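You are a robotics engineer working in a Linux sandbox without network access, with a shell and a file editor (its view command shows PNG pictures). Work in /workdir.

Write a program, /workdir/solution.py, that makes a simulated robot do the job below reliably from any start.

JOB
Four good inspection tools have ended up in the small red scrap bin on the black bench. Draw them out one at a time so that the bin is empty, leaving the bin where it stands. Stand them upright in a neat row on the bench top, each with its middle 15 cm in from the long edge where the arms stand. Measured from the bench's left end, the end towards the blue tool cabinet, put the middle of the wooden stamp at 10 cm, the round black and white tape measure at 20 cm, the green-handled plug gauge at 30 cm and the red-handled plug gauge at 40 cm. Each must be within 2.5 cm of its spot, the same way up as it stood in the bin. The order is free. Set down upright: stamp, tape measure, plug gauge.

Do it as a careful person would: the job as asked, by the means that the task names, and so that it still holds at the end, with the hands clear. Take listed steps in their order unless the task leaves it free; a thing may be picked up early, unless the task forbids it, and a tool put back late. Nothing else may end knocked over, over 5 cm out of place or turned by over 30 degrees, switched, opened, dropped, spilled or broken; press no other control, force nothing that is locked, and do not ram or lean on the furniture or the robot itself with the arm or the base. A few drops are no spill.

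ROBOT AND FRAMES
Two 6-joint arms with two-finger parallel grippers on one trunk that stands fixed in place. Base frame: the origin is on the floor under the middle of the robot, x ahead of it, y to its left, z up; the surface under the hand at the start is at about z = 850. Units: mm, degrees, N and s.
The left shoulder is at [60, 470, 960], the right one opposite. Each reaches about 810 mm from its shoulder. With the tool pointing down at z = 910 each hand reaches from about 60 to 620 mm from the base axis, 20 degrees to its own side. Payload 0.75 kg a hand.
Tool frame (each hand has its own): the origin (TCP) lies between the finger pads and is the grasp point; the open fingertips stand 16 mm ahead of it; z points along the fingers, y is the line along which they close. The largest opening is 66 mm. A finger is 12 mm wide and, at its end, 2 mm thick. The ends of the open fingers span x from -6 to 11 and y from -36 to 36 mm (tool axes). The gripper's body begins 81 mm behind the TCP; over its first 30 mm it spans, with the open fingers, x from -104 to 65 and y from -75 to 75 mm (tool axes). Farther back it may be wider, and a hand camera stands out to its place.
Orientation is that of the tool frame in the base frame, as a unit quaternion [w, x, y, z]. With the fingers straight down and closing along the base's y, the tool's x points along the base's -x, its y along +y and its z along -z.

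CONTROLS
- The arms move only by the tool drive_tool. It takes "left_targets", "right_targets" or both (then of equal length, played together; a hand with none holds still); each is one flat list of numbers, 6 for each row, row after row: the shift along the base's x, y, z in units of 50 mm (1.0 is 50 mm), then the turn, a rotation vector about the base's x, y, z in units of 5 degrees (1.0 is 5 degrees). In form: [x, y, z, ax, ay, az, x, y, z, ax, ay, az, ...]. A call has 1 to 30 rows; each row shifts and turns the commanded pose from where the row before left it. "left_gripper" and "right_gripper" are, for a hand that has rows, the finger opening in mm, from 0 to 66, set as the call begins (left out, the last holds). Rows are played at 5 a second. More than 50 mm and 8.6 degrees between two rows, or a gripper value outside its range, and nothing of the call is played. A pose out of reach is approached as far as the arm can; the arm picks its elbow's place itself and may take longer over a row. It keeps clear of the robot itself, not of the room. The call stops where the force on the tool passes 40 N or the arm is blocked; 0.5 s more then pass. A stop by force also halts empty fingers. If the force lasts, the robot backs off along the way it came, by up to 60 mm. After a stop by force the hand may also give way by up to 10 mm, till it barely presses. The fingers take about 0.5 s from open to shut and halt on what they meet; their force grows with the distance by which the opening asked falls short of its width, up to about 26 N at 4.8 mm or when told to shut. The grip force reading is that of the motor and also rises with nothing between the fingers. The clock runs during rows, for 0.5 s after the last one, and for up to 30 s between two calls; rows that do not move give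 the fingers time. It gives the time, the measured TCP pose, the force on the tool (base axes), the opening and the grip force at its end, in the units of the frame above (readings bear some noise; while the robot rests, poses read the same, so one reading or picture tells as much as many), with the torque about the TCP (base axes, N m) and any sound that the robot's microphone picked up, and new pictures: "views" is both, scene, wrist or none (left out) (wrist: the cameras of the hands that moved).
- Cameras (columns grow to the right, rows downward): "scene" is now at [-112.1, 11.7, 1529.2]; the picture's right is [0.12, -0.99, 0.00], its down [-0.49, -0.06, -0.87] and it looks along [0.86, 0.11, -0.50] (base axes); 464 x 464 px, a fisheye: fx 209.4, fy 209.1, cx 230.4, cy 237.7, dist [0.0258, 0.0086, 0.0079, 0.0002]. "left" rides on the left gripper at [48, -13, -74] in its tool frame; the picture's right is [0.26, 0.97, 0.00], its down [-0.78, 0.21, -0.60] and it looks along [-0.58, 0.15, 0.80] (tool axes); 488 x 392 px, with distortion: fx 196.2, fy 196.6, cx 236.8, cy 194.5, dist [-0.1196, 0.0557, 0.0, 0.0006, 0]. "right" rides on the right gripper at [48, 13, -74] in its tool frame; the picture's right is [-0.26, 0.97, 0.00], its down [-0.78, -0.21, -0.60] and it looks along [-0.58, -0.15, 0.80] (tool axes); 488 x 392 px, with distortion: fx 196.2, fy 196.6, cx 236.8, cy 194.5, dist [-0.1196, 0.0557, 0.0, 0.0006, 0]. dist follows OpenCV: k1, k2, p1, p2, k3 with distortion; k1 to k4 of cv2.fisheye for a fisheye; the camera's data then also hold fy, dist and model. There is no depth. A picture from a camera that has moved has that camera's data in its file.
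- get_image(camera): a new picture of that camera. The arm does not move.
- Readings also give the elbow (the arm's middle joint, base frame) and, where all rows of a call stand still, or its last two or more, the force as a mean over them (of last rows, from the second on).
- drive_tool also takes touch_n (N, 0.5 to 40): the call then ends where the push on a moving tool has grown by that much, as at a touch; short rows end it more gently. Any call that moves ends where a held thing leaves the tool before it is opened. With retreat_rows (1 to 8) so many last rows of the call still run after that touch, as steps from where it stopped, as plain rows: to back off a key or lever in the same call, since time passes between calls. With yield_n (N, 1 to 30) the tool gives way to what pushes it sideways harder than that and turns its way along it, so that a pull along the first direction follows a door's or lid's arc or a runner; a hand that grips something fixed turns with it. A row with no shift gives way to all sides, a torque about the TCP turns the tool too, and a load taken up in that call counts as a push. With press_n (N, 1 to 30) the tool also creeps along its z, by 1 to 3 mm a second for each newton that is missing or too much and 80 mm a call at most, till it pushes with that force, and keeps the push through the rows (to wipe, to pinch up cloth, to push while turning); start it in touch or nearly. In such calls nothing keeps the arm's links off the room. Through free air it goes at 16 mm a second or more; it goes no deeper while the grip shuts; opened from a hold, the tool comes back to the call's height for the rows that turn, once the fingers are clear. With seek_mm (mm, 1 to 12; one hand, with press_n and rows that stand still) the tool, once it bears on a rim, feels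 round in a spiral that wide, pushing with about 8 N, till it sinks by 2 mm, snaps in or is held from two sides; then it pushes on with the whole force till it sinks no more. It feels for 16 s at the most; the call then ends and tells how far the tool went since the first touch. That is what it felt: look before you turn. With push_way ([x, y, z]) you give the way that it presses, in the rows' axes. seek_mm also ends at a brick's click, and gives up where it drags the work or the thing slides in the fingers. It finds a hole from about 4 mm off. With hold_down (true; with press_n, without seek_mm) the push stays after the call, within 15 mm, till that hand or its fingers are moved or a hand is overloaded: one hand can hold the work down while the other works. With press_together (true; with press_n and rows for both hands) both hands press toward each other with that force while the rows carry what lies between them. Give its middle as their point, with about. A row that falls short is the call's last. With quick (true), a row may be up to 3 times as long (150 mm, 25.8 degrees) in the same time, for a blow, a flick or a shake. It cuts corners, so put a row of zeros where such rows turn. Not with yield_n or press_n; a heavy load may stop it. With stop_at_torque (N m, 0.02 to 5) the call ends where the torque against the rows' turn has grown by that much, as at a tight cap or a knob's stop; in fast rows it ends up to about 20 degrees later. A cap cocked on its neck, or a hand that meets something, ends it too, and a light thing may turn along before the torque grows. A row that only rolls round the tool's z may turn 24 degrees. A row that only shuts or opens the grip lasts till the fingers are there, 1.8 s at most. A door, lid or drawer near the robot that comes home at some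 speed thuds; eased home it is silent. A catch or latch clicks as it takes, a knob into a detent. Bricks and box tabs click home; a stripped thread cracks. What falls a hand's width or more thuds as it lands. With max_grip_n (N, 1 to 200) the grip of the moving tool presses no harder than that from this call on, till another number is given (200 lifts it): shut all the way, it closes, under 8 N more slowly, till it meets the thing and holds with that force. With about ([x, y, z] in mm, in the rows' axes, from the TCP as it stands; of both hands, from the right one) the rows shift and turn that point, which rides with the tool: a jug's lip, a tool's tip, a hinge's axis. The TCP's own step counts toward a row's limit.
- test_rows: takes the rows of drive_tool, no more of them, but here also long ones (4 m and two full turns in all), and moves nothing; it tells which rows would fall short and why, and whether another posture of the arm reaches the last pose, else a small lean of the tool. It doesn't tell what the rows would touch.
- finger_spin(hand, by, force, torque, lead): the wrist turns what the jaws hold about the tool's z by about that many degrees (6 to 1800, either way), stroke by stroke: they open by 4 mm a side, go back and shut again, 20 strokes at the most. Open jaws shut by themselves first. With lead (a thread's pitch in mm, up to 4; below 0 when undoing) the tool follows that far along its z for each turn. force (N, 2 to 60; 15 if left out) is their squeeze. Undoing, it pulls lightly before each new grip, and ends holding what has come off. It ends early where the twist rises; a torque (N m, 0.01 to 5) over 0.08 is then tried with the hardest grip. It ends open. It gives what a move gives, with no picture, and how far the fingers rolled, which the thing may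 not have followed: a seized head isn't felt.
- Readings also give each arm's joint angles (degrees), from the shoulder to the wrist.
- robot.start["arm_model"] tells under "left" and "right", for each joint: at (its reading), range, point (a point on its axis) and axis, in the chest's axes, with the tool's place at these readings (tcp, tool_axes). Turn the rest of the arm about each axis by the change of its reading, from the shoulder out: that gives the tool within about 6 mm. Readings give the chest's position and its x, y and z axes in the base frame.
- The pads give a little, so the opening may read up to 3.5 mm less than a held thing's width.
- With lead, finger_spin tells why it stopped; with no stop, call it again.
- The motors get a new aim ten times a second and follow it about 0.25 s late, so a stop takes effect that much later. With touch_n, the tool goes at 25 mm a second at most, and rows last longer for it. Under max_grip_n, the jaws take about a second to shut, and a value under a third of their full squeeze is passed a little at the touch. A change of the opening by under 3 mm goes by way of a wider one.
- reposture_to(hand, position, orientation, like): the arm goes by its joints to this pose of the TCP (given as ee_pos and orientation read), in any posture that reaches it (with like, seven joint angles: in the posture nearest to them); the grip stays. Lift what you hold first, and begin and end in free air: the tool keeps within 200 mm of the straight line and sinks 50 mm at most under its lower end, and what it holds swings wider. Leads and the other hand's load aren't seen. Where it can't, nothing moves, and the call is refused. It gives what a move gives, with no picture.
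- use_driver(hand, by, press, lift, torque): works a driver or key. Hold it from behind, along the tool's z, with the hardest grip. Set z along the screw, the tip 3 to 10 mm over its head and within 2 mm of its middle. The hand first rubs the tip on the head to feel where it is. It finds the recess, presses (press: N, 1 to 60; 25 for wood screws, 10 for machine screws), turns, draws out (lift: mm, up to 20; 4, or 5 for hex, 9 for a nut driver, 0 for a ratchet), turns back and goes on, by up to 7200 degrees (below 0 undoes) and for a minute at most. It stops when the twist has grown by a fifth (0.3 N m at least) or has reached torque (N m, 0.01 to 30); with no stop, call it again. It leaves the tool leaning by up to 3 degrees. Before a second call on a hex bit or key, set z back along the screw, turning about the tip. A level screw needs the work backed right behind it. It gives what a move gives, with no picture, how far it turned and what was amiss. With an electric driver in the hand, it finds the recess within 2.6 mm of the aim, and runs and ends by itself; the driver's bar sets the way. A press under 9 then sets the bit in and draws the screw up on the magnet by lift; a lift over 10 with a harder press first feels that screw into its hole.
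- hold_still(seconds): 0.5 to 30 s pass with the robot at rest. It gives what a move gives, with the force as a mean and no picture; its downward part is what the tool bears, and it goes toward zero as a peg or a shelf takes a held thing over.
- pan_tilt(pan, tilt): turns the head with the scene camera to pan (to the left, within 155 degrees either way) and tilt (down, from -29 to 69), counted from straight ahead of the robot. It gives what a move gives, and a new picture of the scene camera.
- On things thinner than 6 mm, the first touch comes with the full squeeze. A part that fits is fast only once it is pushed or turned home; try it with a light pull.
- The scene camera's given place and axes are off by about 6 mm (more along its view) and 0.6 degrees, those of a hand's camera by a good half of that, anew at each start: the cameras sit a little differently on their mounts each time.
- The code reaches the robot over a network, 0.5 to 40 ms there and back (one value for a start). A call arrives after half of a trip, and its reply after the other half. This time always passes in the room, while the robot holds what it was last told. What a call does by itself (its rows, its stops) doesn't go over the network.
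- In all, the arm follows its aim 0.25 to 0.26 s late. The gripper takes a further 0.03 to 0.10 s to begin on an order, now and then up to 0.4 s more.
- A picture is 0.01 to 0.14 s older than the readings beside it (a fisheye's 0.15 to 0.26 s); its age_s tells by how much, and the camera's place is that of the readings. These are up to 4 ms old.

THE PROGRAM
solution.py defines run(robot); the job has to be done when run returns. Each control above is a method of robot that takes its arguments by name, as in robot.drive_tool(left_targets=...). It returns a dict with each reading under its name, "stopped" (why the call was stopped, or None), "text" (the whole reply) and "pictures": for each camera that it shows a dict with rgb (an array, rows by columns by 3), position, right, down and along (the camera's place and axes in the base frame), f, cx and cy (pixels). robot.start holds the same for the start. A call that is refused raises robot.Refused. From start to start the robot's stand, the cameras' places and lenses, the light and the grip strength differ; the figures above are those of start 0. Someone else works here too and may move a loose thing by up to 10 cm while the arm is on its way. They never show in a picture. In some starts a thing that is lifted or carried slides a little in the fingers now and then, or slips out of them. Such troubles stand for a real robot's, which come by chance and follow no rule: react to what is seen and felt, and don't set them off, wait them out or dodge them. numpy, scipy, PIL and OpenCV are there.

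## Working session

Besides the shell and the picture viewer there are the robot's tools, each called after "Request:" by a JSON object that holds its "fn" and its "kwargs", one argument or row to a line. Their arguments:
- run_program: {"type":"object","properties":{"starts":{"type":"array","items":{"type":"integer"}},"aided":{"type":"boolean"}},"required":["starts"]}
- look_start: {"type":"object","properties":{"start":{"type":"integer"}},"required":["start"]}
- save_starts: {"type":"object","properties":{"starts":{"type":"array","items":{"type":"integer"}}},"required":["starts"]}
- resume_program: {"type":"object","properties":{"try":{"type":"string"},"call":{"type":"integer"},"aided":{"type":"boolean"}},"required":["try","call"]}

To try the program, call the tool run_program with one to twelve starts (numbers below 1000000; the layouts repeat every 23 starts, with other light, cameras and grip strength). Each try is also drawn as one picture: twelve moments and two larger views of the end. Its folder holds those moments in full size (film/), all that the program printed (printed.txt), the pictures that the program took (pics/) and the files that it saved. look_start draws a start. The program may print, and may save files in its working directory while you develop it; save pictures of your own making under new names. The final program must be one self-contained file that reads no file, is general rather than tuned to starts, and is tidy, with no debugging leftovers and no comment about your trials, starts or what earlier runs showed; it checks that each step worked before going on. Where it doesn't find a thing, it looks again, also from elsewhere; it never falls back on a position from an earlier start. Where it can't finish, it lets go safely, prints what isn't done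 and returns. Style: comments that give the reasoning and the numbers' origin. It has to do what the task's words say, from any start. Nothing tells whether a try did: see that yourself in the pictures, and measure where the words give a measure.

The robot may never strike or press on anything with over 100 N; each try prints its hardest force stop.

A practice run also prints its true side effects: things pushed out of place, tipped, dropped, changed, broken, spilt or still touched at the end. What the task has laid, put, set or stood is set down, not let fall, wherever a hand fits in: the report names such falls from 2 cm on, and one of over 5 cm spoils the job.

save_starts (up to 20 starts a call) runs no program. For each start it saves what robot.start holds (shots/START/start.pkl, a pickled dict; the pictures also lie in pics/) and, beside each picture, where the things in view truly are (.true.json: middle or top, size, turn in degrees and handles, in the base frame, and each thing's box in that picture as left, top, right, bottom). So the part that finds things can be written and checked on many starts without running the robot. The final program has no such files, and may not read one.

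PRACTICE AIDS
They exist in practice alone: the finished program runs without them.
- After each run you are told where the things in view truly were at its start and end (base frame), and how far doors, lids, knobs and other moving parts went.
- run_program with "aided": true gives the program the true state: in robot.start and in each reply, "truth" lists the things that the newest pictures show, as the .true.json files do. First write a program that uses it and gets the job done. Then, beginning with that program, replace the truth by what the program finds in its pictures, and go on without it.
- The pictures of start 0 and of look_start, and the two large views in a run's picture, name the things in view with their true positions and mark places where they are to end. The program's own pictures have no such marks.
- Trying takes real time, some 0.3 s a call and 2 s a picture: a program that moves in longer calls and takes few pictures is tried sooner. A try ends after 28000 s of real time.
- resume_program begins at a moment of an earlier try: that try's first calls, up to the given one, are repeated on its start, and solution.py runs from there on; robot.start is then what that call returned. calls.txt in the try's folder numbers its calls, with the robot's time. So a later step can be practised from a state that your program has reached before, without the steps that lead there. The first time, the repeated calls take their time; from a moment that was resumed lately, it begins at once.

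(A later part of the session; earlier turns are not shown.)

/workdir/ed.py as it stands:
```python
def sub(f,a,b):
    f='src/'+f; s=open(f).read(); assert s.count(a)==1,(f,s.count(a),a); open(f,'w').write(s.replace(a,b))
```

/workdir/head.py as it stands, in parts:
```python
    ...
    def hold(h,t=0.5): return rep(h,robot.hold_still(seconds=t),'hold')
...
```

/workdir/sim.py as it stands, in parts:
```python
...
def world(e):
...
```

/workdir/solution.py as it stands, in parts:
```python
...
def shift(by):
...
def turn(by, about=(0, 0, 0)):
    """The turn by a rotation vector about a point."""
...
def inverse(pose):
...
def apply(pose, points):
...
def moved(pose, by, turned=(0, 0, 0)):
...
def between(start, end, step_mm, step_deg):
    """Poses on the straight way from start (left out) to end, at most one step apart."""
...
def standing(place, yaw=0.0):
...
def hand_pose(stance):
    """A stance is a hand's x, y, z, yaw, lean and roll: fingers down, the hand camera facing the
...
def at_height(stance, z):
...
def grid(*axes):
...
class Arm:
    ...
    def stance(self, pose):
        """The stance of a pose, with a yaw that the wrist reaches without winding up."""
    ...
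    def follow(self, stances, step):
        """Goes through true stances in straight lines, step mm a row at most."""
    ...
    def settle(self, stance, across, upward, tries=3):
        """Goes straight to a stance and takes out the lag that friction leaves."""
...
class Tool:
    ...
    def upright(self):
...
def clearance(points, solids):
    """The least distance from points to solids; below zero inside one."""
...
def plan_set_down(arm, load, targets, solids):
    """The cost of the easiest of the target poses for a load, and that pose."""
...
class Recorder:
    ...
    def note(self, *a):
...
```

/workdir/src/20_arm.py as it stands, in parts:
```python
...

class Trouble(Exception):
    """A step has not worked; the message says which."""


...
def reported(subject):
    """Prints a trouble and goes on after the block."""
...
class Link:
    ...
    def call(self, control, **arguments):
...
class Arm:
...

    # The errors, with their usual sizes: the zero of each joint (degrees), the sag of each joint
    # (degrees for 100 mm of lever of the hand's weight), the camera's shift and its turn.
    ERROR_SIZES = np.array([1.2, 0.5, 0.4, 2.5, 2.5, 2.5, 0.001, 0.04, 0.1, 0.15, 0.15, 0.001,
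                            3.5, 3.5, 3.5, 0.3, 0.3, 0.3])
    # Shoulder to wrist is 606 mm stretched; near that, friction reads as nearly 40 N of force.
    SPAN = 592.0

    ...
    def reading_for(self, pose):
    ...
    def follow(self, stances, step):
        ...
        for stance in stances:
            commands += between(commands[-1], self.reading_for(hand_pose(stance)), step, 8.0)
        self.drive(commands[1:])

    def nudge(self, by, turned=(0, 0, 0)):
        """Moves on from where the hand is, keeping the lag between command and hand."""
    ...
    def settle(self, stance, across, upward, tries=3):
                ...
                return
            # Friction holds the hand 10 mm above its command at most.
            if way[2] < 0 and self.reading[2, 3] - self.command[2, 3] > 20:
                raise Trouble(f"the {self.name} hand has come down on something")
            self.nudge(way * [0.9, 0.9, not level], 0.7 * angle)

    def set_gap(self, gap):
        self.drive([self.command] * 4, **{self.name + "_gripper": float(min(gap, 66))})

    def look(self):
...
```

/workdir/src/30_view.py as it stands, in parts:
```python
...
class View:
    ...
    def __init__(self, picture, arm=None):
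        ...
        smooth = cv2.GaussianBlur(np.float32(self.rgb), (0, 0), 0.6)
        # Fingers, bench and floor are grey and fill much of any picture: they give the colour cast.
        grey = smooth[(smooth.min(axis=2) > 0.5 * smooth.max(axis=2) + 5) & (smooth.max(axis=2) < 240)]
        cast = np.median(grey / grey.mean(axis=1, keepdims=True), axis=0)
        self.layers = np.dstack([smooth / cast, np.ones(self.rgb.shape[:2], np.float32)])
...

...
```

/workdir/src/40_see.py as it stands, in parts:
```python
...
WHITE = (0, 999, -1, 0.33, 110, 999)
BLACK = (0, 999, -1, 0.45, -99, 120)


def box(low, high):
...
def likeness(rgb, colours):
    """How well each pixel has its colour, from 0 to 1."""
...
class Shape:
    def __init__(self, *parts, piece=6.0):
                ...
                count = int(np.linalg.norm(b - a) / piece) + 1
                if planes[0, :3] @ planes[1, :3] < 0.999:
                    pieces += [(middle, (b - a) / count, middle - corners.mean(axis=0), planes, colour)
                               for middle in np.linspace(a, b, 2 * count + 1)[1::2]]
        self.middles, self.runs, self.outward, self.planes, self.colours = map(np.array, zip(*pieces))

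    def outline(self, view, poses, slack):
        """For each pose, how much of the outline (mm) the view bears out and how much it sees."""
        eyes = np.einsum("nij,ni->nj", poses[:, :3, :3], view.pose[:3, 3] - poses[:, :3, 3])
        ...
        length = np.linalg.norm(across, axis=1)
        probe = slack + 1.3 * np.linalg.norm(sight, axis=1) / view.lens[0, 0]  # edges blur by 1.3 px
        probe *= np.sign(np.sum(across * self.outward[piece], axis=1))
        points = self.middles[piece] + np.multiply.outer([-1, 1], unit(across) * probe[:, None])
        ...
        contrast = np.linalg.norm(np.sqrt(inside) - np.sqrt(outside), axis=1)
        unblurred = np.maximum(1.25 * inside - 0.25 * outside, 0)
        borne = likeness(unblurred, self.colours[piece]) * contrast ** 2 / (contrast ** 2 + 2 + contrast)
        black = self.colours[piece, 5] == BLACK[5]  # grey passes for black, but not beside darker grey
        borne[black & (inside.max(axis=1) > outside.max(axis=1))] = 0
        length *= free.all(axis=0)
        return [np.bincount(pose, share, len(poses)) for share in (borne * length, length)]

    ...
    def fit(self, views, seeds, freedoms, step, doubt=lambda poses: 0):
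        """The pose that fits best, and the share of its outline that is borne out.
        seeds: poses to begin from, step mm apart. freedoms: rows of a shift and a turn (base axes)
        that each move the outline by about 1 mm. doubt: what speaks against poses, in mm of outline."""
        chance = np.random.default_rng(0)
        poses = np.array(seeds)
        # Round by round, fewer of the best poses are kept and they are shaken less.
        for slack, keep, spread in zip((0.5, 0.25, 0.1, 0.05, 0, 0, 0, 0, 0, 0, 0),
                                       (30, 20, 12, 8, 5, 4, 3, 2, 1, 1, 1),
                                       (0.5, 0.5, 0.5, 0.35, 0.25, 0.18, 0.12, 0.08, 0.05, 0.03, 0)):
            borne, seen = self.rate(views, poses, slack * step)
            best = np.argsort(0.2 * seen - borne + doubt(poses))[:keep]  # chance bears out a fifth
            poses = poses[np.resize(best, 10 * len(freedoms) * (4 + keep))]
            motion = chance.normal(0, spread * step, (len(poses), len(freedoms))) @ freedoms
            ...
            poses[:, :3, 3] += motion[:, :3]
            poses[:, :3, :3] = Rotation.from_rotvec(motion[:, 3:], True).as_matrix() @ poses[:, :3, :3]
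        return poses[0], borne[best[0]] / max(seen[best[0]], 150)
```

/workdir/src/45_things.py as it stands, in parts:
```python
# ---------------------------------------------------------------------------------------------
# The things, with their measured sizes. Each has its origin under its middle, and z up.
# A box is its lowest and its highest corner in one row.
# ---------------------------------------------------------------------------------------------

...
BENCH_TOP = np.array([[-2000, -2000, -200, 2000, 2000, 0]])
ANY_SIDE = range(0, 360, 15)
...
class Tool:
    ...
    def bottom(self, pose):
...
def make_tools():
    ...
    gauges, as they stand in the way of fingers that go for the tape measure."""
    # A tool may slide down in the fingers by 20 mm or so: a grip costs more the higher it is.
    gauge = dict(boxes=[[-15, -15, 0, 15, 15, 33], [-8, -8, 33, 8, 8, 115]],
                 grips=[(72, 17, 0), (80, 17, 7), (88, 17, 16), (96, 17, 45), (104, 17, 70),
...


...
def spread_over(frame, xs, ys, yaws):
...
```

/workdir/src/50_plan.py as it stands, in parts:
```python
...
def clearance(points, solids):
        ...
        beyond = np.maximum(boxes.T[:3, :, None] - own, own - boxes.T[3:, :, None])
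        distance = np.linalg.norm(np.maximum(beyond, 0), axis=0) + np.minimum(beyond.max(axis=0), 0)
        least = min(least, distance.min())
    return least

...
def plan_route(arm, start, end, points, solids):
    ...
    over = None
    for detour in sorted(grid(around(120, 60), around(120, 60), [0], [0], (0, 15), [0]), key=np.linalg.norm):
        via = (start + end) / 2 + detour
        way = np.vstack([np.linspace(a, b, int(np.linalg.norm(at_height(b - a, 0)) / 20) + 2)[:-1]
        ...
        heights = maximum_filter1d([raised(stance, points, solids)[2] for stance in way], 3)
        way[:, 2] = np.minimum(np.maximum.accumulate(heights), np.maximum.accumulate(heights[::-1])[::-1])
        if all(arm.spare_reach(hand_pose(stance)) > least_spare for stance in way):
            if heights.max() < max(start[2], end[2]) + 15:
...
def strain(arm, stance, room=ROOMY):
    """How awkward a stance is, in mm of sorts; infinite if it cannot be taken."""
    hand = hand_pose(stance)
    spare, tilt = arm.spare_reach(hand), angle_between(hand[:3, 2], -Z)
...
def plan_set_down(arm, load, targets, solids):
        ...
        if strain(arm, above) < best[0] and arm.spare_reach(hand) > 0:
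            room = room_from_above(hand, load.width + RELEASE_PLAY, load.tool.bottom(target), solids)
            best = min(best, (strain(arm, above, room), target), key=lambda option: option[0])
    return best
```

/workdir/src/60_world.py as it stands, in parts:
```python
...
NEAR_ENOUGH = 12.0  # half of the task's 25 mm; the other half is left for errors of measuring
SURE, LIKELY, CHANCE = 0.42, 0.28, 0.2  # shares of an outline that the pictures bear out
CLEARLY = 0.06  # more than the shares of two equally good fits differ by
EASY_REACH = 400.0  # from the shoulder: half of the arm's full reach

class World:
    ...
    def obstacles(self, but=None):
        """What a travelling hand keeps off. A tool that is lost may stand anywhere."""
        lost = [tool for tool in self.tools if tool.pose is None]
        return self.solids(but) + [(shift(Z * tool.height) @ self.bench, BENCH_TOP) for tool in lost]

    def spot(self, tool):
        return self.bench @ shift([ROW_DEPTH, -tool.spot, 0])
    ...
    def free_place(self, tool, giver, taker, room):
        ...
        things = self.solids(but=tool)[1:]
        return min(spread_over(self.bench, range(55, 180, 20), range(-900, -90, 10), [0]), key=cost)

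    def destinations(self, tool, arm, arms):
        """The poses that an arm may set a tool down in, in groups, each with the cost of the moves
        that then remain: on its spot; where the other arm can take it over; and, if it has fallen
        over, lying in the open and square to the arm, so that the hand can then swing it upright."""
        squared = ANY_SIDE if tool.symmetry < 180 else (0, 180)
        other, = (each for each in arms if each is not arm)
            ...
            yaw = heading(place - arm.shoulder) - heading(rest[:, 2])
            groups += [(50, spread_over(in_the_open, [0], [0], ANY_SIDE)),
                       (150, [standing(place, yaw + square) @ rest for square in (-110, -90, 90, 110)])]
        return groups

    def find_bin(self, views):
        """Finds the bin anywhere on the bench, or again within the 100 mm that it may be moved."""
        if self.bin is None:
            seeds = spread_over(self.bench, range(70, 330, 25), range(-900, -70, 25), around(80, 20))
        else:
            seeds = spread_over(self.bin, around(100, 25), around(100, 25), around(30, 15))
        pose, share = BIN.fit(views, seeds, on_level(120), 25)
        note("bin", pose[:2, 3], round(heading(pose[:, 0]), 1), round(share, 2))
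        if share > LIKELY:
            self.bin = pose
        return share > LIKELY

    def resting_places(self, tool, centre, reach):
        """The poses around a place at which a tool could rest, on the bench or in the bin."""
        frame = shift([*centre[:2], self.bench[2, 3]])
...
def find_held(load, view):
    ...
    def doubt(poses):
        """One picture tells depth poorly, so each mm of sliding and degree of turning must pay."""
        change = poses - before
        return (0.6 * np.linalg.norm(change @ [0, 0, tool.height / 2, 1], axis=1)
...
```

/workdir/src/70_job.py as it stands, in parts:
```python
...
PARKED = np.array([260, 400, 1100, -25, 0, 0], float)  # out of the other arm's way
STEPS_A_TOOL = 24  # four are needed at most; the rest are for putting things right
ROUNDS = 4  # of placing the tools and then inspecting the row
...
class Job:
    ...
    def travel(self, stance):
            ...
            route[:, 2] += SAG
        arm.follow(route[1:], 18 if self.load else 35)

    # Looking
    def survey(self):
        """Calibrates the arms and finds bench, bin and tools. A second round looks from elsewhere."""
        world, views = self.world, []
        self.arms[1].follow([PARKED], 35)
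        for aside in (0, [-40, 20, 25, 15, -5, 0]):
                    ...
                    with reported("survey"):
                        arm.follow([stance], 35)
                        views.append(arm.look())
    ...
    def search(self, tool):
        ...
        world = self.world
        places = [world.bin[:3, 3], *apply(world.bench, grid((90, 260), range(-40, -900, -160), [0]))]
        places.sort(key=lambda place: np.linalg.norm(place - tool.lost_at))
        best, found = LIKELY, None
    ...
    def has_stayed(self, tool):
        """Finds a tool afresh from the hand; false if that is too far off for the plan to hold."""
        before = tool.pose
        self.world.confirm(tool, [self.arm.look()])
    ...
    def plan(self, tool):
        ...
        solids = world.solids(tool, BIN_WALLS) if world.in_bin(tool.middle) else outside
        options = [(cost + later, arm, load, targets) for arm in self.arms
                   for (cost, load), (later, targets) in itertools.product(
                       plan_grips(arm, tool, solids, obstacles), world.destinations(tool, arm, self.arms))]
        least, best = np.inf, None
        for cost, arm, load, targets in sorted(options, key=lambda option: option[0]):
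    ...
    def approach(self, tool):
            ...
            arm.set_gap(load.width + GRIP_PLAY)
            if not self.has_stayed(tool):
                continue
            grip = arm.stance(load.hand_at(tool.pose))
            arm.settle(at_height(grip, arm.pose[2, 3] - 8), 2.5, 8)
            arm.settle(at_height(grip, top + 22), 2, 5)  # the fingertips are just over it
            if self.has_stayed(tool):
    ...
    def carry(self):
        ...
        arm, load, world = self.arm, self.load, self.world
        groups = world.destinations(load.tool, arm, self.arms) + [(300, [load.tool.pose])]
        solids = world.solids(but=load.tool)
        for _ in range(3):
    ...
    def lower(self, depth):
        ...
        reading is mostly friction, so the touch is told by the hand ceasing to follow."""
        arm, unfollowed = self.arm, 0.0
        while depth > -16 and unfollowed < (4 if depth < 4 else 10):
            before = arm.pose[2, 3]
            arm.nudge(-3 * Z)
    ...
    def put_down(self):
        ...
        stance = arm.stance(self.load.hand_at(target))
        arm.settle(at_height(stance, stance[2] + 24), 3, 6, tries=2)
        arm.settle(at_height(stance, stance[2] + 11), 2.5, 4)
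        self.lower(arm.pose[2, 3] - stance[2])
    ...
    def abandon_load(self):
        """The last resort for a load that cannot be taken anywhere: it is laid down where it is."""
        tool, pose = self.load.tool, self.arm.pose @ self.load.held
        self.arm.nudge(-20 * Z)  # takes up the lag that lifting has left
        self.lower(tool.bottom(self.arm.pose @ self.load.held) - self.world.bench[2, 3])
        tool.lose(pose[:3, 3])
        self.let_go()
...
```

```bash
cd /workdir && cp -r src src_bak_013 && python - <<'EOF'
from ed import sub
open('src/00_doc.py','w').write('''"""Takes four inspection tools out of the scrap bin and stands them in a row on the bench.

1. Both hands photograph the bench. The arms' readings are off by several degrees, so their errors
   are first found from these pictures; then the bench's edges, the bin and the tools are.
2. For each tool a grip is planned that keeps off the bin and the other tools. Where the arm that
   reaches into the bin does not reach the spot, it stands the tool down for the other arm.
3. The hand camera checks the tool before it is gripped, while it is carried and after it is set
   down. A tool that has been moved or has slipped out is sought and taken up again.
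4. The finished row is inspected, and whatever is off its spot is put right.
"""

''')
# base / arm
sub('20_arm.py','''    # The errors, with their usual sizes: the zero of each joint (degrees), the sag of each joint
    # (degrees for 100 mm of lever of the hand's weight), the camera's shift and its turn.
''','''    # The errors: the zero of each joint (degrees), the sag of each joint (degrees for 100 mm of
    # lever of the hand's weight), the camera's shift and its turn. Their sizes add up to what the
    # task gives: 2 to 6 degrees at the fingers, 3.5 mm and 0.3 degrees for the camera's mount.
''')
sub('20_arm.py','''    # Shoulder to wrist is 606 mm stretched; near that, friction reads as nearly 40 N of force.
''','''    # Shoulder to wrist is 606 mm stretched. The elbow is kept 25 degrees bent, since with a
    # straighter arm the joints' friction reads as a force large enough to stop a call.
''')
sub('20_arm.py','''            # Friction holds the hand 10 mm above its command at most.
''','''            # A free hand rests within 10 mm of its command; twice that means that it is borne.
''')
sub('20_arm.py','''            self.nudge(way * [0.9, 0.9, not level], 0.7 * angle)
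''','''            self.nudge(way * [0.9, 0.9, not level], 0.7 * angle)  # a full step would overshoot
''')
sub('20_arm.py','''    def set_gap(self, gap):
''','''    def set_gap(self, gap):
        """Opens or shuts the fingers; four rows at rest give them time to get there."""
''')
sub('20_arm.py','''            commands += between(commands[-1], self.reading_for(hand_pose(stance)), step, 8.0)''','''            commands += between(commands[-1], self.reading_for(hand_pose(stance)), step, ROW_TURN)''')
sub('20_arm.py','''class Trouble(Exception):''','''ROW_TURN = 8.0  # degrees; a row may turn by 8.6


class Trouble(Exception):''')
sub('20_arm.py','''# ---------------------------------------------------------------------------------------------


ROW_TURN''','''# ---------------------------------------------------------------------------------------------

ROW_TURN''')
# view
sub('30_view.py','''        # Fingers, bench and floor are grey and fill much of any picture: they give the colour cast.
        grey = smooth[(smooth.min(axis=2) > 0.5 * smooth.max(axis=2) + 5) & (smooth.max(axis=2) < 240)]
''','''        # Fingers, bench and floor are grey and fill much of a picture: they give the colour cast.
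        low, high = smooth.min(axis=2), smooth.max(axis=2)
        grey = smooth[(low > 0.5 * high + 5) & (high < 240)]
''')
# see
sub('40_see.py','''                if planes[0, :3] @ planes[1, :3] < 0.999:
                    pieces += [(middle, (b - a) / count, middle - corners.mean(axis=0), planes, colour)
                               for middle in np.linspace(a, b, 2 * count + 1)[1::2]]
        self.middles, self.runs, self.outward, self.planes, self.colours = map(np.array, zip(*pieces))
''','''                if planes[0, :3] @ planes[1, :3] < 0.999:
                    pieces += [(at, (b - a) / count, at - corners.mean(axis=0), planes, colour)
                               for at in np.linspace(a, b, 2 * count + 1)[1::2]]
        columns = map(np.array, zip(*pieces))
        self.middles, self.runs, self.outward, self.planes, self.colours = columns
        self.black = np.all(self.colours == BLACK, axis=1)
''')
sub('40_see.py','''        probe = slack + 1.3 * np.linalg.norm(sight, axis=1) / view.lens[0, 0]  # edges blur by 1.3 px
''','''        probe = slack + EDGE_BLUR * np.linalg.norm(sight, axis=1) / view.lens[0, 0]
''')
sub('40_see.py','''BLACK = (0, 999, -1, 0.45, -99, 120)
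''','''BLACK = (0, 999, -1, 0.45, -99, 120)
EDGE_BLUR = 1.3  # px; colours are read this far to either side of an outline
''')
sub('40_see.py','''        unblurred = np.maximum(1.25 * inside - 0.25 * outside, 0)
        borne = likeness(unblurred, self.colours[piece]) * contrast ** 2 / (contrast ** 2 + 2 + contrast)
        black = self.colours[piece, 5] == BLACK[5]  # grey passes for black, but not beside darker grey
        borne[black & (inside.max(axis=1) > outside.max(axis=1))] = 0
''','''        unblurred = np.maximum(1.25 * inside - 0.25 * outside, 0)  # a fifth bleeds over the edge
        borne = likeness(unblurred, self.colours[piece])
        borne *= contrast ** 2 / (contrast ** 2 + contrast + 2)  # grain counts for little
        # Grey passes for black, but not beside a darker grey.
        borne[self.black[piece] & (inside.max(axis=1) > outside.max(axis=1))] = 0
''')
sub('40_see.py','''        seeds: poses to begin from, step mm apart. freedoms: rows of a shift and a turn (base axes)
        that each move the outline by about 1 mm. doubt: what speaks against poses, in mm of outline."""
''','''        seeds: poses to begin from, step mm apart.
        freedoms: rows of a shift and a turn (base axes) that each move the outline by about 1 mm.
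        doubt: what speaks against poses, in mm of outline."""
''')
sub('40_see.py','''            best = np.argsort(0.2 * seen - borne + doubt(poses))[:keep]  # chance bears out a fifth
''','''            best = np.argsort(CHANCE * seen - borne + doubt(poses))[:keep]
''')
sub('40_see.py','''            poses[:, :3, :3] = Rotation.from_rotvec(motion[:, 3:], True).as_matrix() @ poses[:, :3, :3]
        return poses[0], borne[best[0]] / max(seen[best[0]], 150)
''','''            turns = Rotation.from_rotvec(motion[:, 3:], degrees=True).as_matrix()
            poses[:, :3, :3] = turns @ poses[:, :3, :3]
        # Under 150 mm is but a part of any tool's outline; what is missing counts against the fit.
        return poses[0], borne[best[0]] / max(seen[best[0]], 150)
''')
sub('40_see.py','''EDGE_BLUR = 1.3  # px; colours are read this far to either side of an outline
''','''EDGE_BLUR = 1.3  # px; colours are read this far to either side of an outline
# Shares of an outline that pictures bear out. As parts hide each other and black borders on black,
# a thing in plain view gets about a half; a wrong place gets up to a fifth by chance.
SURE, LIKELY, CHANCE = 0.42, 0.28, 0.2
CLEARLY = 0.06  # more than the shares of two equally good fits differ by
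''')
sub('60_world.py','''SURE, LIKELY, CHANCE = 0.42, 0.28, 0.2  # shares of an outline that the pictures bear out
CLEARLY = 0.06  # more than the shares of two equally good fits differ by
''','')
# things
sub('45_things.py','''    # A tool may slide down in the fingers by 20 mm or so: a grip costs more the higher it is.
''','''    # A tool may slide down in the fingers, so a grip costs more the less of the tool is above it.
    # The gauge's low grips, near its heavy plug, are for one that has fallen over.
''')
# plan
sub('50_plan.py','''        distance = np.linalg.norm(np.maximum(beyond, 0), axis=0) + np.minimum(beyond.max(axis=0), 0)
        least = min(least, distance.min())
''','''        outside = np.linalg.norm(np.maximum(beyond, 0), axis=0)
        least = min(least, np.min(outside + np.minimum(beyond.max(axis=0), 0)))
''')
sub('50_plan.py','''    for detour in sorted(grid(around(120, 60), around(120, 60), [0], [0], (0, 15), [0]), key=np.linalg.norm):
''','''    detours = grid(around(120, 60), around(120, 60), [0], [0], (0, 15), [0])
    for detour in sorted(detours, key=np.linalg.norm):
''')
sub('50_plan.py','''        way[:, 2] = np.minimum(np.maximum.accumulate(heights), np.maximum.accumulate(heights[::-1])[::-1])
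''','''        way[:, 2] = np.minimum(np.maximum.accumulate(heights),  # up once and down once
                               np.maximum.accumulate(heights[::-1])[::-1])
''')
sub('50_plan.py','''            room = room_from_above(hand, load.width + RELEASE_PLAY, load.tool.bottom(target), solids)
''','''            gap = load.width + RELEASE_PLAY
            room = room_from_above(hand, gap, load.tool.bottom(target), solids)
''')
sub('50_plan.py','''    """How awkward a stance is, in mm of sorts; infinite if it cannot be taken."""
''','''    """The cost of a stance, infinite if it cannot be taken. Lack of room weighs most, as it risks
    a knock; little spare reach, a tilted hand and a twisted wrist only make it less exact."""
''')
# world
sub('60_world.py','''        lost = [tool for tool in self.tools if tool.pose is None]
        return self.solids(but) + [(shift(Z * tool.height) @ self.bench, BENCH_TOP) for tool in lost]
''','''        return self.solids(but) + [(shift(Z * tool.height) @ self.bench, BENCH_TOP)
                                   for tool in self.tools if tool.pose is None]
''')
sub('60_world.py','''        return min(spread_over(self.bench, range(55, 180, 20), range(-900, -90, 10), [0]), key=cost)
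''','''        places = spread_over(self.bench, range(55, 180, 20), range(-900, -90, 10), [0])
        return min(places, key=cost)
''')
sub('60_world.py','''            groups += [(50, spread_over(in_the_open, [0], [0], ANY_SIDE)),
                       (150, [standing(place, yaw + square) @ rest for square in (-110, -90, 90, 110)])]
''','''            lying = [standing(place, yaw + square) @ rest for square in (-110, -90, 90, 110)]
            groups += [(50, spread_over(in_the_open, [0], [0], ANY_SIDE)), (150, lying)]
''')
sub('60_world.py','''        """Finds the bin anywhere on the bench, or again within the 100 mm that it may be moved."""
        if self.bin is None:
            seeds = spread_over(self.bench, range(70, 330, 25), range(-900, -70, 25), around(80, 20))
''','''        """Finds the bin anywhere on the bench, or again within the 100 mm that it may be moved."""
        if self.bin is None:
            depths, spots = range(70, 330, 25), range(-900, -70, 25)
            seeds = spread_over(self.bench, depths, spots, around(80, 20))
''')
sub('60_world.py','''        if share > LIKELY:
            self.bin = pose
''','''        if share > LIKELY:
            for tool in self.known():
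                if self.in_bin(tool.middle):  # what stands in the bin goes along with it
                    tool.pose = pose @ inverse(self.bin) @ tool.pose
            self.bin = pose
''')
sub('60_world.py','''        """One picture tells depth poorly, so each mm of sliding and degree of turning must pay."""
''','''        """One picture tells depth poorly, so a slide or a turn has to be borne out well."""
''')
# job
sub('70_job.py','''        """Calibrates the arms and finds bench, bin and tools. A second round looks from elsewhere."""
''','''        """Calibrates the arms and finds bench, bin and tools, if need be from further stances."""
''')
sub('70_job.py','''        places = [world.bin[:3, 3], *apply(world.bench, grid((90, 260), range(-40, -900, -160), [0]))]
''','''        all_over = apply(world.bench, grid((90, 260), range(-40, -900, -160), [0]))
        places = [world.bin[:3, 3], *all_over]
''')
sub('70_job.py','''        options = [(cost + later, arm, load, targets) for arm in self.arms
                   for (cost, load), (later, targets) in itertools.product(
                       plan_grips(arm, tool, solids, obstacles), world.destinations(tool, arm, self.arms))]
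''','''        options = []
        for arm in self.arms:
            groups = world.destinations(tool, arm, self.arms)
            for cost, load in plan_grips(arm, tool, solids, obstacles):
                options += [(cost + later, arm, load, targets) for later, targets in groups]
''')
sub('70_job.py','''            if not self.has_stayed(tool):
                continue
''','''            if not self.has_stayed(tool):
                if self.world.in_bin(tool.middle):
                    self.world.find_bin(self.look_at(self.world.bin[:3, 3], -40, 40))
                continue
''')
sub('70_job.py','''        """The last resort for a load that cannot be taken anywhere: it is laid down where it is."""
        tool, pose = self.load.tool, self.arm.pose @ self.load.held
        self.arm.nudge(-20 * Z)  # takes up the lag that lifting has left
        self.lower(tool.bottom(self.arm.pose @ self.load.held) - self.world.bench[2, 3])
''','''        """The last resort for a load that cannot be taken anywhere: it is laid down on the spot."""
        tool, pose = self.load.tool, self.arm.pose @ self.load.held
        with reported(tool.name):
            self.arm.nudge(-20 * Z)  # takes up the lag that lifting has left
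            self.lower(tool.bottom(self.arm.pose @ self.load.held) - self.world.bench[2, 3])
''')
sub('70_job.py','cannot be taken anywhere: it is laid down on the spot.','cannot be carried off: it is laid down where it is.')
EOF
cat > final.sh <<'EOF'
cat src/*.py | grep -v 'note(' > solution.py
EOF
cat src/*.py | grep -v 'note(' | awk 'length>100{print FILENAME": "NR": "length": "$0}'
```

```text
-: 530: 101:                                        (0.5, 0.5, 0.5, 0.35, 0.25, 0.18, 0.12, 0.08, 0.05, 0.03, 0)):
-: 918: 101:         over, lying in the open and square to the arm, so that the hand can then swing it upright."""
-: 1205: 101:         slid = np.linalg.norm((seen - self.load.held)[:3, 3]) > 9  # less is within a picture's error
-: 1226: 102:             plans = [(later, *plan_set_down(arm, load, targets, solids)) for later, targets in groups]
```

```bash
cd /workdir && python - <<'EOF'
from ed import sub
sub('40_see.py','''        for slack, keep, spread in zip((0.5, 0.25, 0.1, 0.05, 0, 0, 0, 0, 0, 0, 0),
                                       (30, 20, 12, 8, 5, 4, 3, 2, 1, 1, 1),
                                       (0.5, 0.5, 0.5, 0.35, 0.25, 0.18, 0.12, 0.08, 0.05, 0.03, 0)):
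''','''        slacks = 0.5, 0.25, 0.1, 0.05, 0, 0, 0, 0, 0, 0, 0
        keeps = 30, 20, 12, 8, 5, 4, 3, 2, 1, 1, 1
        spreads = 0.5, 0.5, 0.5, 0.35, 0.25, 0.18, 0.12, 0.08, 0.05, 0.03, 0
        for slack, keep, spread in zip(slacks, keeps, spreads):
''')
sub('60_world.py','''        """The poses that an arm may set a tool down in, in groups, each with the cost of the moves
        that then remain: on its spot; where the other arm can take it over; and, if it has fallen
        over, lying in the open and square to the arm, so that the hand can then swing it upright."""
''','''        """The poses that an arm may set a tool down in, in groups, each with the cost of the moves
        that then remain: on its spot, or where the other arm can take it over. A fallen tool may
        also be stood up in the open, or laid there square to the arm, to be swung upright next."""
''')
sub('70_job.py','''        slid = np.linalg.norm((seen - self.load.held)[:3, 3]) > 9  # less is within a picture's error
''','''        slid = np.linalg.norm((seen - self.load.held)[:3, 3]) > 9  # one picture may err by so much
''')
sub('70_job.py','''            plans = [(later, *plan_set_down(arm, load, targets, solids)) for later, targets in groups]
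''','''            plans = [(later, *plan_set_down(arm, load, poses, solids)) for later, poses in groups]
''')
sub('70_job.py','''        groups = world.destinations(load.tool, arm, self.arms) + [(300, [load.tool.pose])]
''','''        # If nothing else will do, it goes back to where it came from.
        groups = world.destinations(load.tool, arm, self.arms) + [(300, [load.tool.pose])]
''')
sub('70_job.py','''        arm, unfollowed = self.arm, 0.0
        while''','''        arm, unfollowed = self.arm, 0.0
        # Joints may stick for a step or two, so a halt above the expected depth has to last longer.
        while''')
sub('70_job.py','''        arm.settle(at_height(stance, stance[2] + 24), 3, 6, tries=2)
''','''        # The aim is put right while the tool is still in the air by more than the arm may sag.
        arm.settle(at_height(stance, stance[2] + 24), 3, 6, tries=2)
''')
sub('70_job.py','''        """Finds a tool afresh from the hand; false if that is too far off for the plan to hold."""
''','''        """Finds a tool afresh from the hand; false if it has moved by most of a plan's room."""
''')
sub('70_job.py','''        arm.follow(route[1:], 18 if self.load else 35)
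''','''        arm.follow(route[1:], LADEN_STEP if self.load else EMPTY_STEP)
''')
sub('70_job.py','''follow([PARKED], 35)''','''follow([PARKED], EMPTY_STEP)''')
sub('70_job.py','''follow([stance], 35)''','''follow([stance], EMPTY_STEP)''')
sub('70_job.py','''STEPS_A_TOOL = 24''','''EMPTY_STEP, LADEN_STEP = 35, 18  # mm a row; a load goes at half speed so as not to swing
STEPS_A_TOOL = 24''')
EOF
cat > shifter.py <<'EOF'


def shift_beliefs(robot):
    """practice only: makes the program believe things are elsewhere, as if someone had moved them"""
    rng = np.random.default_rng([7, int(abs(sum(robot.start["left_ee_pos"])) * 10)])
    approach, left = Job.approach, [SHIFTS]
    def wrong(self, tool):
        W = self.world
        if left[0] and tool.upright and rng.random() < 0.45:
            for _ in range(200):
                by = apply(turn(Z * rng.uniform(0, 360)), X * rng.uniform(15, 100))
                if W.in_bin(tool.middle):
                    if W.bin[0, 3] + by[0] > 440 or W.bin[1, 3] + by[1] > -150: continue
                    for t in W.known():
                        if W.in_bin(t.middle): t.pose = shift(by) @ t.pose
                    W.bin = shift(by) @ W.bin
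                else:
                    if clearance(tool.middle[None] + by, W.solids(tool)[1:]) < 55: continue
                    tool.pose = shift(by) @ tool.pose
                note("SHIFT", tool.name, by); left[0] -= 1
                break
        return approach(self, tool)
    Job.approach = wrong

def job(robot):
    shift_beliefs(robot)
    _run(robot)
_run = run
EOF
cat > builds.sh <<'EOF'
(cat src/*.py; echo "SHIFTS = $1"; cat shifter.py recorder.py) > solution.py
EOF
sh builds.sh 3 && python -c "import solution"
```

```text
(no output)
```

Request:
{"fn": "run_program", "kwargs": {
  "starts": [37,38,39,13,14,23,26,32],
  "aided": true
}}

```text
start 37: the program ran to its end; ended at 658 s after 346 calls; force stops 0; side effects: none; picture: runs/014_start37/film.png
truly, at the start (base frame, mm): rubber stamp middle [305.0, -170.0, 893.0], turned -90.0 degrees; bench front strip top [375.0, -450.0, 850.0], turned -90.0 degrees; tape measure middle [370.0, -170.0, 887.0], turned -90.0 degrees; green plug gauge middle [440.0, -140.0, 911.0], turned -90.0 degrees; red plug gauge middle [440.0, -200.0, 911.0], turned -90.0 degrees; scrap tray middle [380.0, -170.0, 912.0], turned -90.0 degrees; job card middle [580.0, 210.0, 851.0], turned -87.0 degrees; drilled flange middle [610.0, -100.0, 866.0], turned -145.0 degrees; scrubbing brush middle [597.0, -325.0, 892.0], turned 0.0 degrees; bolt middle [695.0, 150.0, 857.0], turned -66.0 degrees
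truly, at the end (base frame, mm): rubber stamp middle [406.0, 299.0, 889.0], turned 88.0 degrees; bench front strip top [375.0, -450.0, 850.0], turned -90.0 degrees; tape measure middle [401.0, 198.0, 883.0], turned 91.0 degrees; green plug gauge middle [401.0, 97.0, 907.0], turned -45.0 degrees; red plug gauge middle [398.0, 5.0, 907.0], turned -58.0 degrees; scrap tray middle [380.0, -170.0, 912.0], turned -90.0 degrees; scrubbing brush middle [597.0, -325.0, 892.0], turned 0.0 degrees; washer middle [625.0, 335.0, 851.0], turned -90.0 degrees; job card middle [580.0, 210.0, 851.0], turned -87.0 degrees
truly, parts that move: parts scale tare button slides from 0 (shut) to 2 (open) mm: -0 at the start, -0 to -0 on the way, -0 at the end

start 38: the program ran to its end; ended at 645 s after 341 calls; force stops 0; side effects: none; picture: runs/014_start38/film.png
truly, at the start (base frame, mm): rubber stamp middle [255.0, -170.0, 893.0], turned -90.0 degrees; bench front strip top [325.0, -450.0, 850.0], turned -90.0 degrees; tape measure middle [320.0, -170.0, 887.0], turned -90.0 degrees; green plug gauge middle [390.0, -140.0, 911.0], turned -90.0 degrees; red plug gauge middle [390.0, -200.0, 911.0], turned -90.0 degrees; scrap tray middle [330.0, -170.0, 912.0], turned -90.0 degrees; drilled flange middle [560.0, -100.0, 866.0], turned -145.0 degrees; scrubbing brush middle [547.0, -325.0, 892.0], turned 0.0 degrees; job card middle [530.0, 210.0, 851.0], turned -87.0 degrees; bronze bush middle [700.0, -275.0, 864.0], turned -90.0 degrees; ink pad middle [718.0, -90.0, 858.0], turned -180.0 degrees; bolt middle [645.0, 150.0, 857.0], turned -66.0 degrees; bronze bush middle [700.0, -317.0, 864.0], turned -70.0 degrees
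truly, at the end (base frame, mm): rubber stamp middle [355.0, 299.0, 889.0], turned 91.0 degrees; bench front strip top [325.0, -450.0, 850.0], turned -90.0 degrees; tape measure middle [352.0, 196.0, 883.0], turned 90.0 degrees; green plug gauge middle [348.0, 104.0, 907.0], turned -58.0 degrees; red plug gauge middle [351.0, 5.0, 907.0], turned -28.0 degrees; scrap tray middle [330.0, -170.0, 912.0], turned -90.0 degrees; scrubbing brush middle [547.0, -325.0, 892.0], turned 0.0 degrees; turned flange middle [560.0, -550.0, 866.0], turned -100.0 degrees; washer middle [575.0, 335.0, 851.0], turned -90.0 degrees; job card middle [530.0, 210.0, 851.0], turned -87.0 degrees
truly, parts that move: parts scale tare button slides from 0 (shut) to 2 (open) mm: -0 at the start, -0 to -0 on the way, -0 at the end

start 39: the program ran to its end; ended at 2605 s after 870 calls; force stops 0; side effects: none; picture: runs/014_start39/film.png
truly, at the start (base frame, mm): rubber stamp middle [305.0, -170.0, 893.0], turned -90.0 degrees; bench front strip top [375.0, -450.0, 850.0], turned -90.0 degrees; tape measure middle [370.0, -170.0, 887.0], turned -90.0 degrees; green plug gauge middle [440.0, -140.0, 911.0], turned -90.0 degrees; red plug gauge middle [440.0, -200.0, 911.0], turned -90.0 degrees; scrap tray middle [380.0, -170.0, 912.0], turned -90.0 degrees; job card middle [580.0, 210.0, 851.0], turned -87.0 degrees; drilled flange middle [610.0, -100.0, 866.0], turned -145.0 degrees; bolt middle [695.0, 150.0, 857.0], turned -66.0 degrees; scrubbing brush middle [597.0, -325.0, 892.0], turned 0.0 degrees; bolt middle [725.0, 85.0, 857.0], turned -128.0 degrees
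truly, at the end (base frame, mm): rubber stamp middle [403.0, 300.0, 889.0], turned 90.0 degrees; bench front strip top [375.0, -450.0, 850.0], turned -90.0 degrees; tape measure middle [370.0, -170.0, 887.0], turned -90.0 degrees; green plug gauge middle [402.0, 97.0, 907.0], turned -75.0 degrees; red plug gauge middle [440.0, -200.0, 911.0], turned -90.0 degrees; scrap tray middle [380.0, -170.0, 912.0], turned -90.0 degrees; scrubbing brush middle [597.0, -325.0, 892.0], turned 0.0 degrees; washer middle [625.0, 335.0, 851.0], turned -90.0 degrees; job card middle [580.0, 210.0, 851.0], turned -87.0 degrees
truly, parts that move: parts scale tare button slides from 0 (shut) to 2 (open) mm: -0 at the start, -0 to -0 on the way, -0 at the end

start 13: the program ran to its end; ended at 679 s after 320 calls; force stops 0; side effects: none; picture: runs/014_start13/film.png
truly, at the start (base frame, mm): rubber stamp middle [255.0, -170.0, 893.0], turned -90.0 degrees; bench front strip top [325.0, -450.0, 850.0], turned -90.0 degrees; tape measure middle [320.0, -170.0, 887.0], turned -90.0 degrees; green plug gauge middle [390.0, -140.0, 911.0], turned -90.0 degrees; red plug gauge middle [390.0, -200.0, 911.0], turned -90.0 degrees; scrap tray middle [330.0, -170.0, 912.0], turned -90.0 degrees; job card middle [530.0, 210.0, 851.0], turned -87.0 degrees; scrubbing brush middle [547.0, -325.0, 892.0], turned 0.0 degrees; drilled flange middle [560.0, -100.0, 866.0], turned -145.0 degrees; bolt middle [645.0, 150.0, 857.0], turned -66.0 degrees; bolt middle [675.0, 85.0, 857.0], turned -128.0 degrees
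truly, at the end (base frame, mm): rubber stamp middle [351.0, 300.0, 889.0], turned 89.0 degrees; bench front strip top [325.0, -450.0, 850.0], turned -90.0 degrees; tape measure middle [353.0, 199.0, 883.0], turned 89.0 degrees; green plug gauge middle [353.0, 101.0, 907.0], turned -60.0 degrees; red plug gauge middle [349.0, 1.0, 907.0], turned -60.0 degrees; scrap tray middle [330.0, -170.0, 912.0], turned -90.0 degrees; scrubbing brush middle [547.0, -325.0, 892.0], turned 0.0 degrees; turned flange middle [560.0, -550.0, 866.0], turned -100.0 degrees; washer middle [575.0, 335.0, 851.0], turned -90.0 degrees; job card middle [530.0, 210.0, 851.0], turned -87.0 degrees

start 14: the program ran to its end; ended at 541 s after 300 calls; force stops 0; side effects: none; picture: runs/014_start14/film.png
truly, at the start (base frame, mm): rubber stamp middle [305.0, -170.0, 893.0], turned -90.0 degrees; bench front strip top [375.0, -450.0, 850.0], turned -90.0 degrees; tape measure middle [370.0, -170.0, 887.0], turned -90.0 degrees; green plug gauge middle [440.0, -140.0, 911.0], turned -90.0 degrees; red plug gauge middle [440.0, -200.0, 911.0], turned -90.0 degrees; scrap tray middle [380.0, -170.0, 912.0], turned -90.0 degrees; job card middle [580.0, 210.0, 851.0], turned -87.0 degrees; drilled flange middle [610.0, -100.0, 866.0], turned -145.0 degrees; scrubbing brush middle [597.0, -325.0, 892.0], turned 0.0 degrees; bolt middle [695.0, 150.0, 857.0], turned -66.0 degrees; bolt middle [725.0, 85.0, 857.0], turned -128.0 degrees; nut middle [705.0, 275.0, 853.0], turned -30.0 degrees
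truly, at the end (base frame, mm): rubber stamp middle [401.0, 299.0, 889.0], turned 87.0 degrees; bench front strip top [375.0, -450.0, 850.0], turned -90.0 degrees; tape measure middle [400.0, 196.0, 883.0], turned -89.0 degrees; green plug gauge middle [398.0, 103.0, 907.0], turned -76.0 degrees; red plug gauge middle [398.0, 6.0, 907.0], turned -13.0 degrees; scrap tray middle [380.0, -170.0, 912.0], turned -90.0 degrees; scrubbing brush middle [597.0, -325.0, 892.0], turned 0.0 degrees; job card middle [580.0, 210.0, 851.0], turned -87.0 degrees; washer middle [625.0, 335.0, 851.0], turned -90.0 degrees
truly, parts that move: parts scale tare button slides from 0 (shut) to 2 (open) mm: -0 at the start, -0 to -0 on the way, -0 at the end

start 23: the program ran to its end; ended at 582 s after 311 calls; force stops 0; side effects: none; picture: runs/014_start23/film.png
truly, at the start (base frame, mm): rubber stamp middle [355.0, -170.0, 893.0], turned -90.0 degrees; bench front strip top [425.0, -450.0, 850.0], turned -90.0 degrees; tape measure middle [420.0, -170.0, 887.0], turned -90.0 degrees; green plug gauge middle [490.0, -140.0, 911.0], turned -90.0 degrees; red plug gauge middle [490.0, -200.0, 911.0], turned -90.0 degrees; scrap tray middle [430.0, -170.0, 912.0], turned -90.0 degrees; job card middle [630.0, 210.0, 851.0], turned -87.0 degrees; drilled flange middle [660.0, -100.0, 866.0], turned -145.0 degrees; scrubbing brush middle [647.0, -325.0, 892.0], turned 0.0 degrees; washer middle [675.0, 335.0, 851.0], turned -90.0 degrees
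truly, at the end (base frame, mm): rubber stamp middle [452.0, 301.0, 889.0], turned 92.0 degrees; bench front strip top [425.0, -450.0, 850.0], turned -90.0 degrees; tape measure middle [454.0, 198.0, 883.0], turned -89.0 degrees; green plug gauge middle [453.0, 103.0, 907.0], turned -66.0 degrees; red plug gauge middle [453.0, -2.0, 907.0], turned -29.0 degrees; scrap tray middle [430.0, -171.0, 912.0], turned -90.0 degrees; scrubbing brush middle [647.0, -325.0, 892.0], turned 0.0 degrees

start 26: the program ran to its end; ended at 606 s after 323 calls; force stops 0; side effects: none; picture: runs/014_start26/film.png
truly, at the start (base frame, mm): rubber stamp middle [355.0, -170.0, 893.0], turned -90.0 degrees; bench front strip top [425.0, -450.0, 850.0], turned -90.0 degrees; tape measure middle [420.0, -170.0, 887.0], turned -90.0 degrees; green plug gauge middle [490.0, -140.0, 911.0], turned -90.0 degrees; red plug gauge middle [490.0, -200.0, 911.0], turned -90.0 degrees; scrap tray middle [430.0, -170.0, 912.0], turned -90.0 degrees; job card middle [630.0, 210.0, 851.0], turned -87.0 degrees; drilled flange middle [660.0, -100.0, 866.0], turned -145.0 degrees; scrubbing brush middle [647.0, -325.0, 892.0], turned 0.0 degrees
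truly, at the end (base frame, mm): rubber stamp middle [453.0, 302.0, 889.0], turned 93.0 degrees; bench front strip top [425.0, -450.0, 850.0], turned -90.0 degrees; tape measure middle [452.0, 196.0, 883.0], turned 91.0 degrees; green plug gauge middle [454.0, 101.0, 907.0], turned -104.0 degrees; red plug gauge middle [450.0, 3.0, 907.0], turned -14.0 degrees; scrap tray middle [430.0, -170.0, 912.0], turned -90.0 degrees
truly, parts that move: parts scale tare button slides from 0 (shut) to 2 (open) mm: -0 at the start, -0 to -0 on the way, -0 at the end

start 32: the program ran to its end; ended at 1738 s after 556 calls; force stops 0; side effects: none; picture: runs/014_start32/film.png
truly, at the start (base frame, mm): rubber stamp middle [355.0, -170.0, 893.0], turned -90.0 degrees; bench front strip top [425.0, -450.0, 850.0], turned -90.0 degrees; tape measure middle [420.0, -170.0, 887.0], turned -90.0 degrees; green plug gauge middle [490.0, -140.0, 911.0], turned -90.0 degrees; red plug gauge middle [490.0, -200.0, 911.0], turned -90.0 degrees; scrap tray middle [430.0, -170.0, 912.0], turned -90.0 degrees; job card middle [630.0, 210.0, 851.0], turned -87.0 degrees
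truly, at the end (base frame, mm): rubber stamp middle [455.0, 300.0, 889.0], turned 91.0 degrees; bench front strip top [425.0, -450.0, 850.0], turned -90.0 degrees; tape measure middle [454.0, 195.0, 883.0], turned 90.0 degrees; green plug gauge middle [451.0, 101.0, 907.0], turned -81.0 degrees; red plug gauge middle [450.0, 1.0, 907.0], turned -15.0 degrees; scrap tray middle [430.0, -170.0, 912.0], turned -90.0 degrees; scrubbing brush middle [647.0, -325.0, 892.0], turned 0.0 degrees
truly, parts that move: parts scale tare button slides from 0 (shut) to 2 (open) mm: -0 at the start, -0 to -0 on the way, -0 at the end
```

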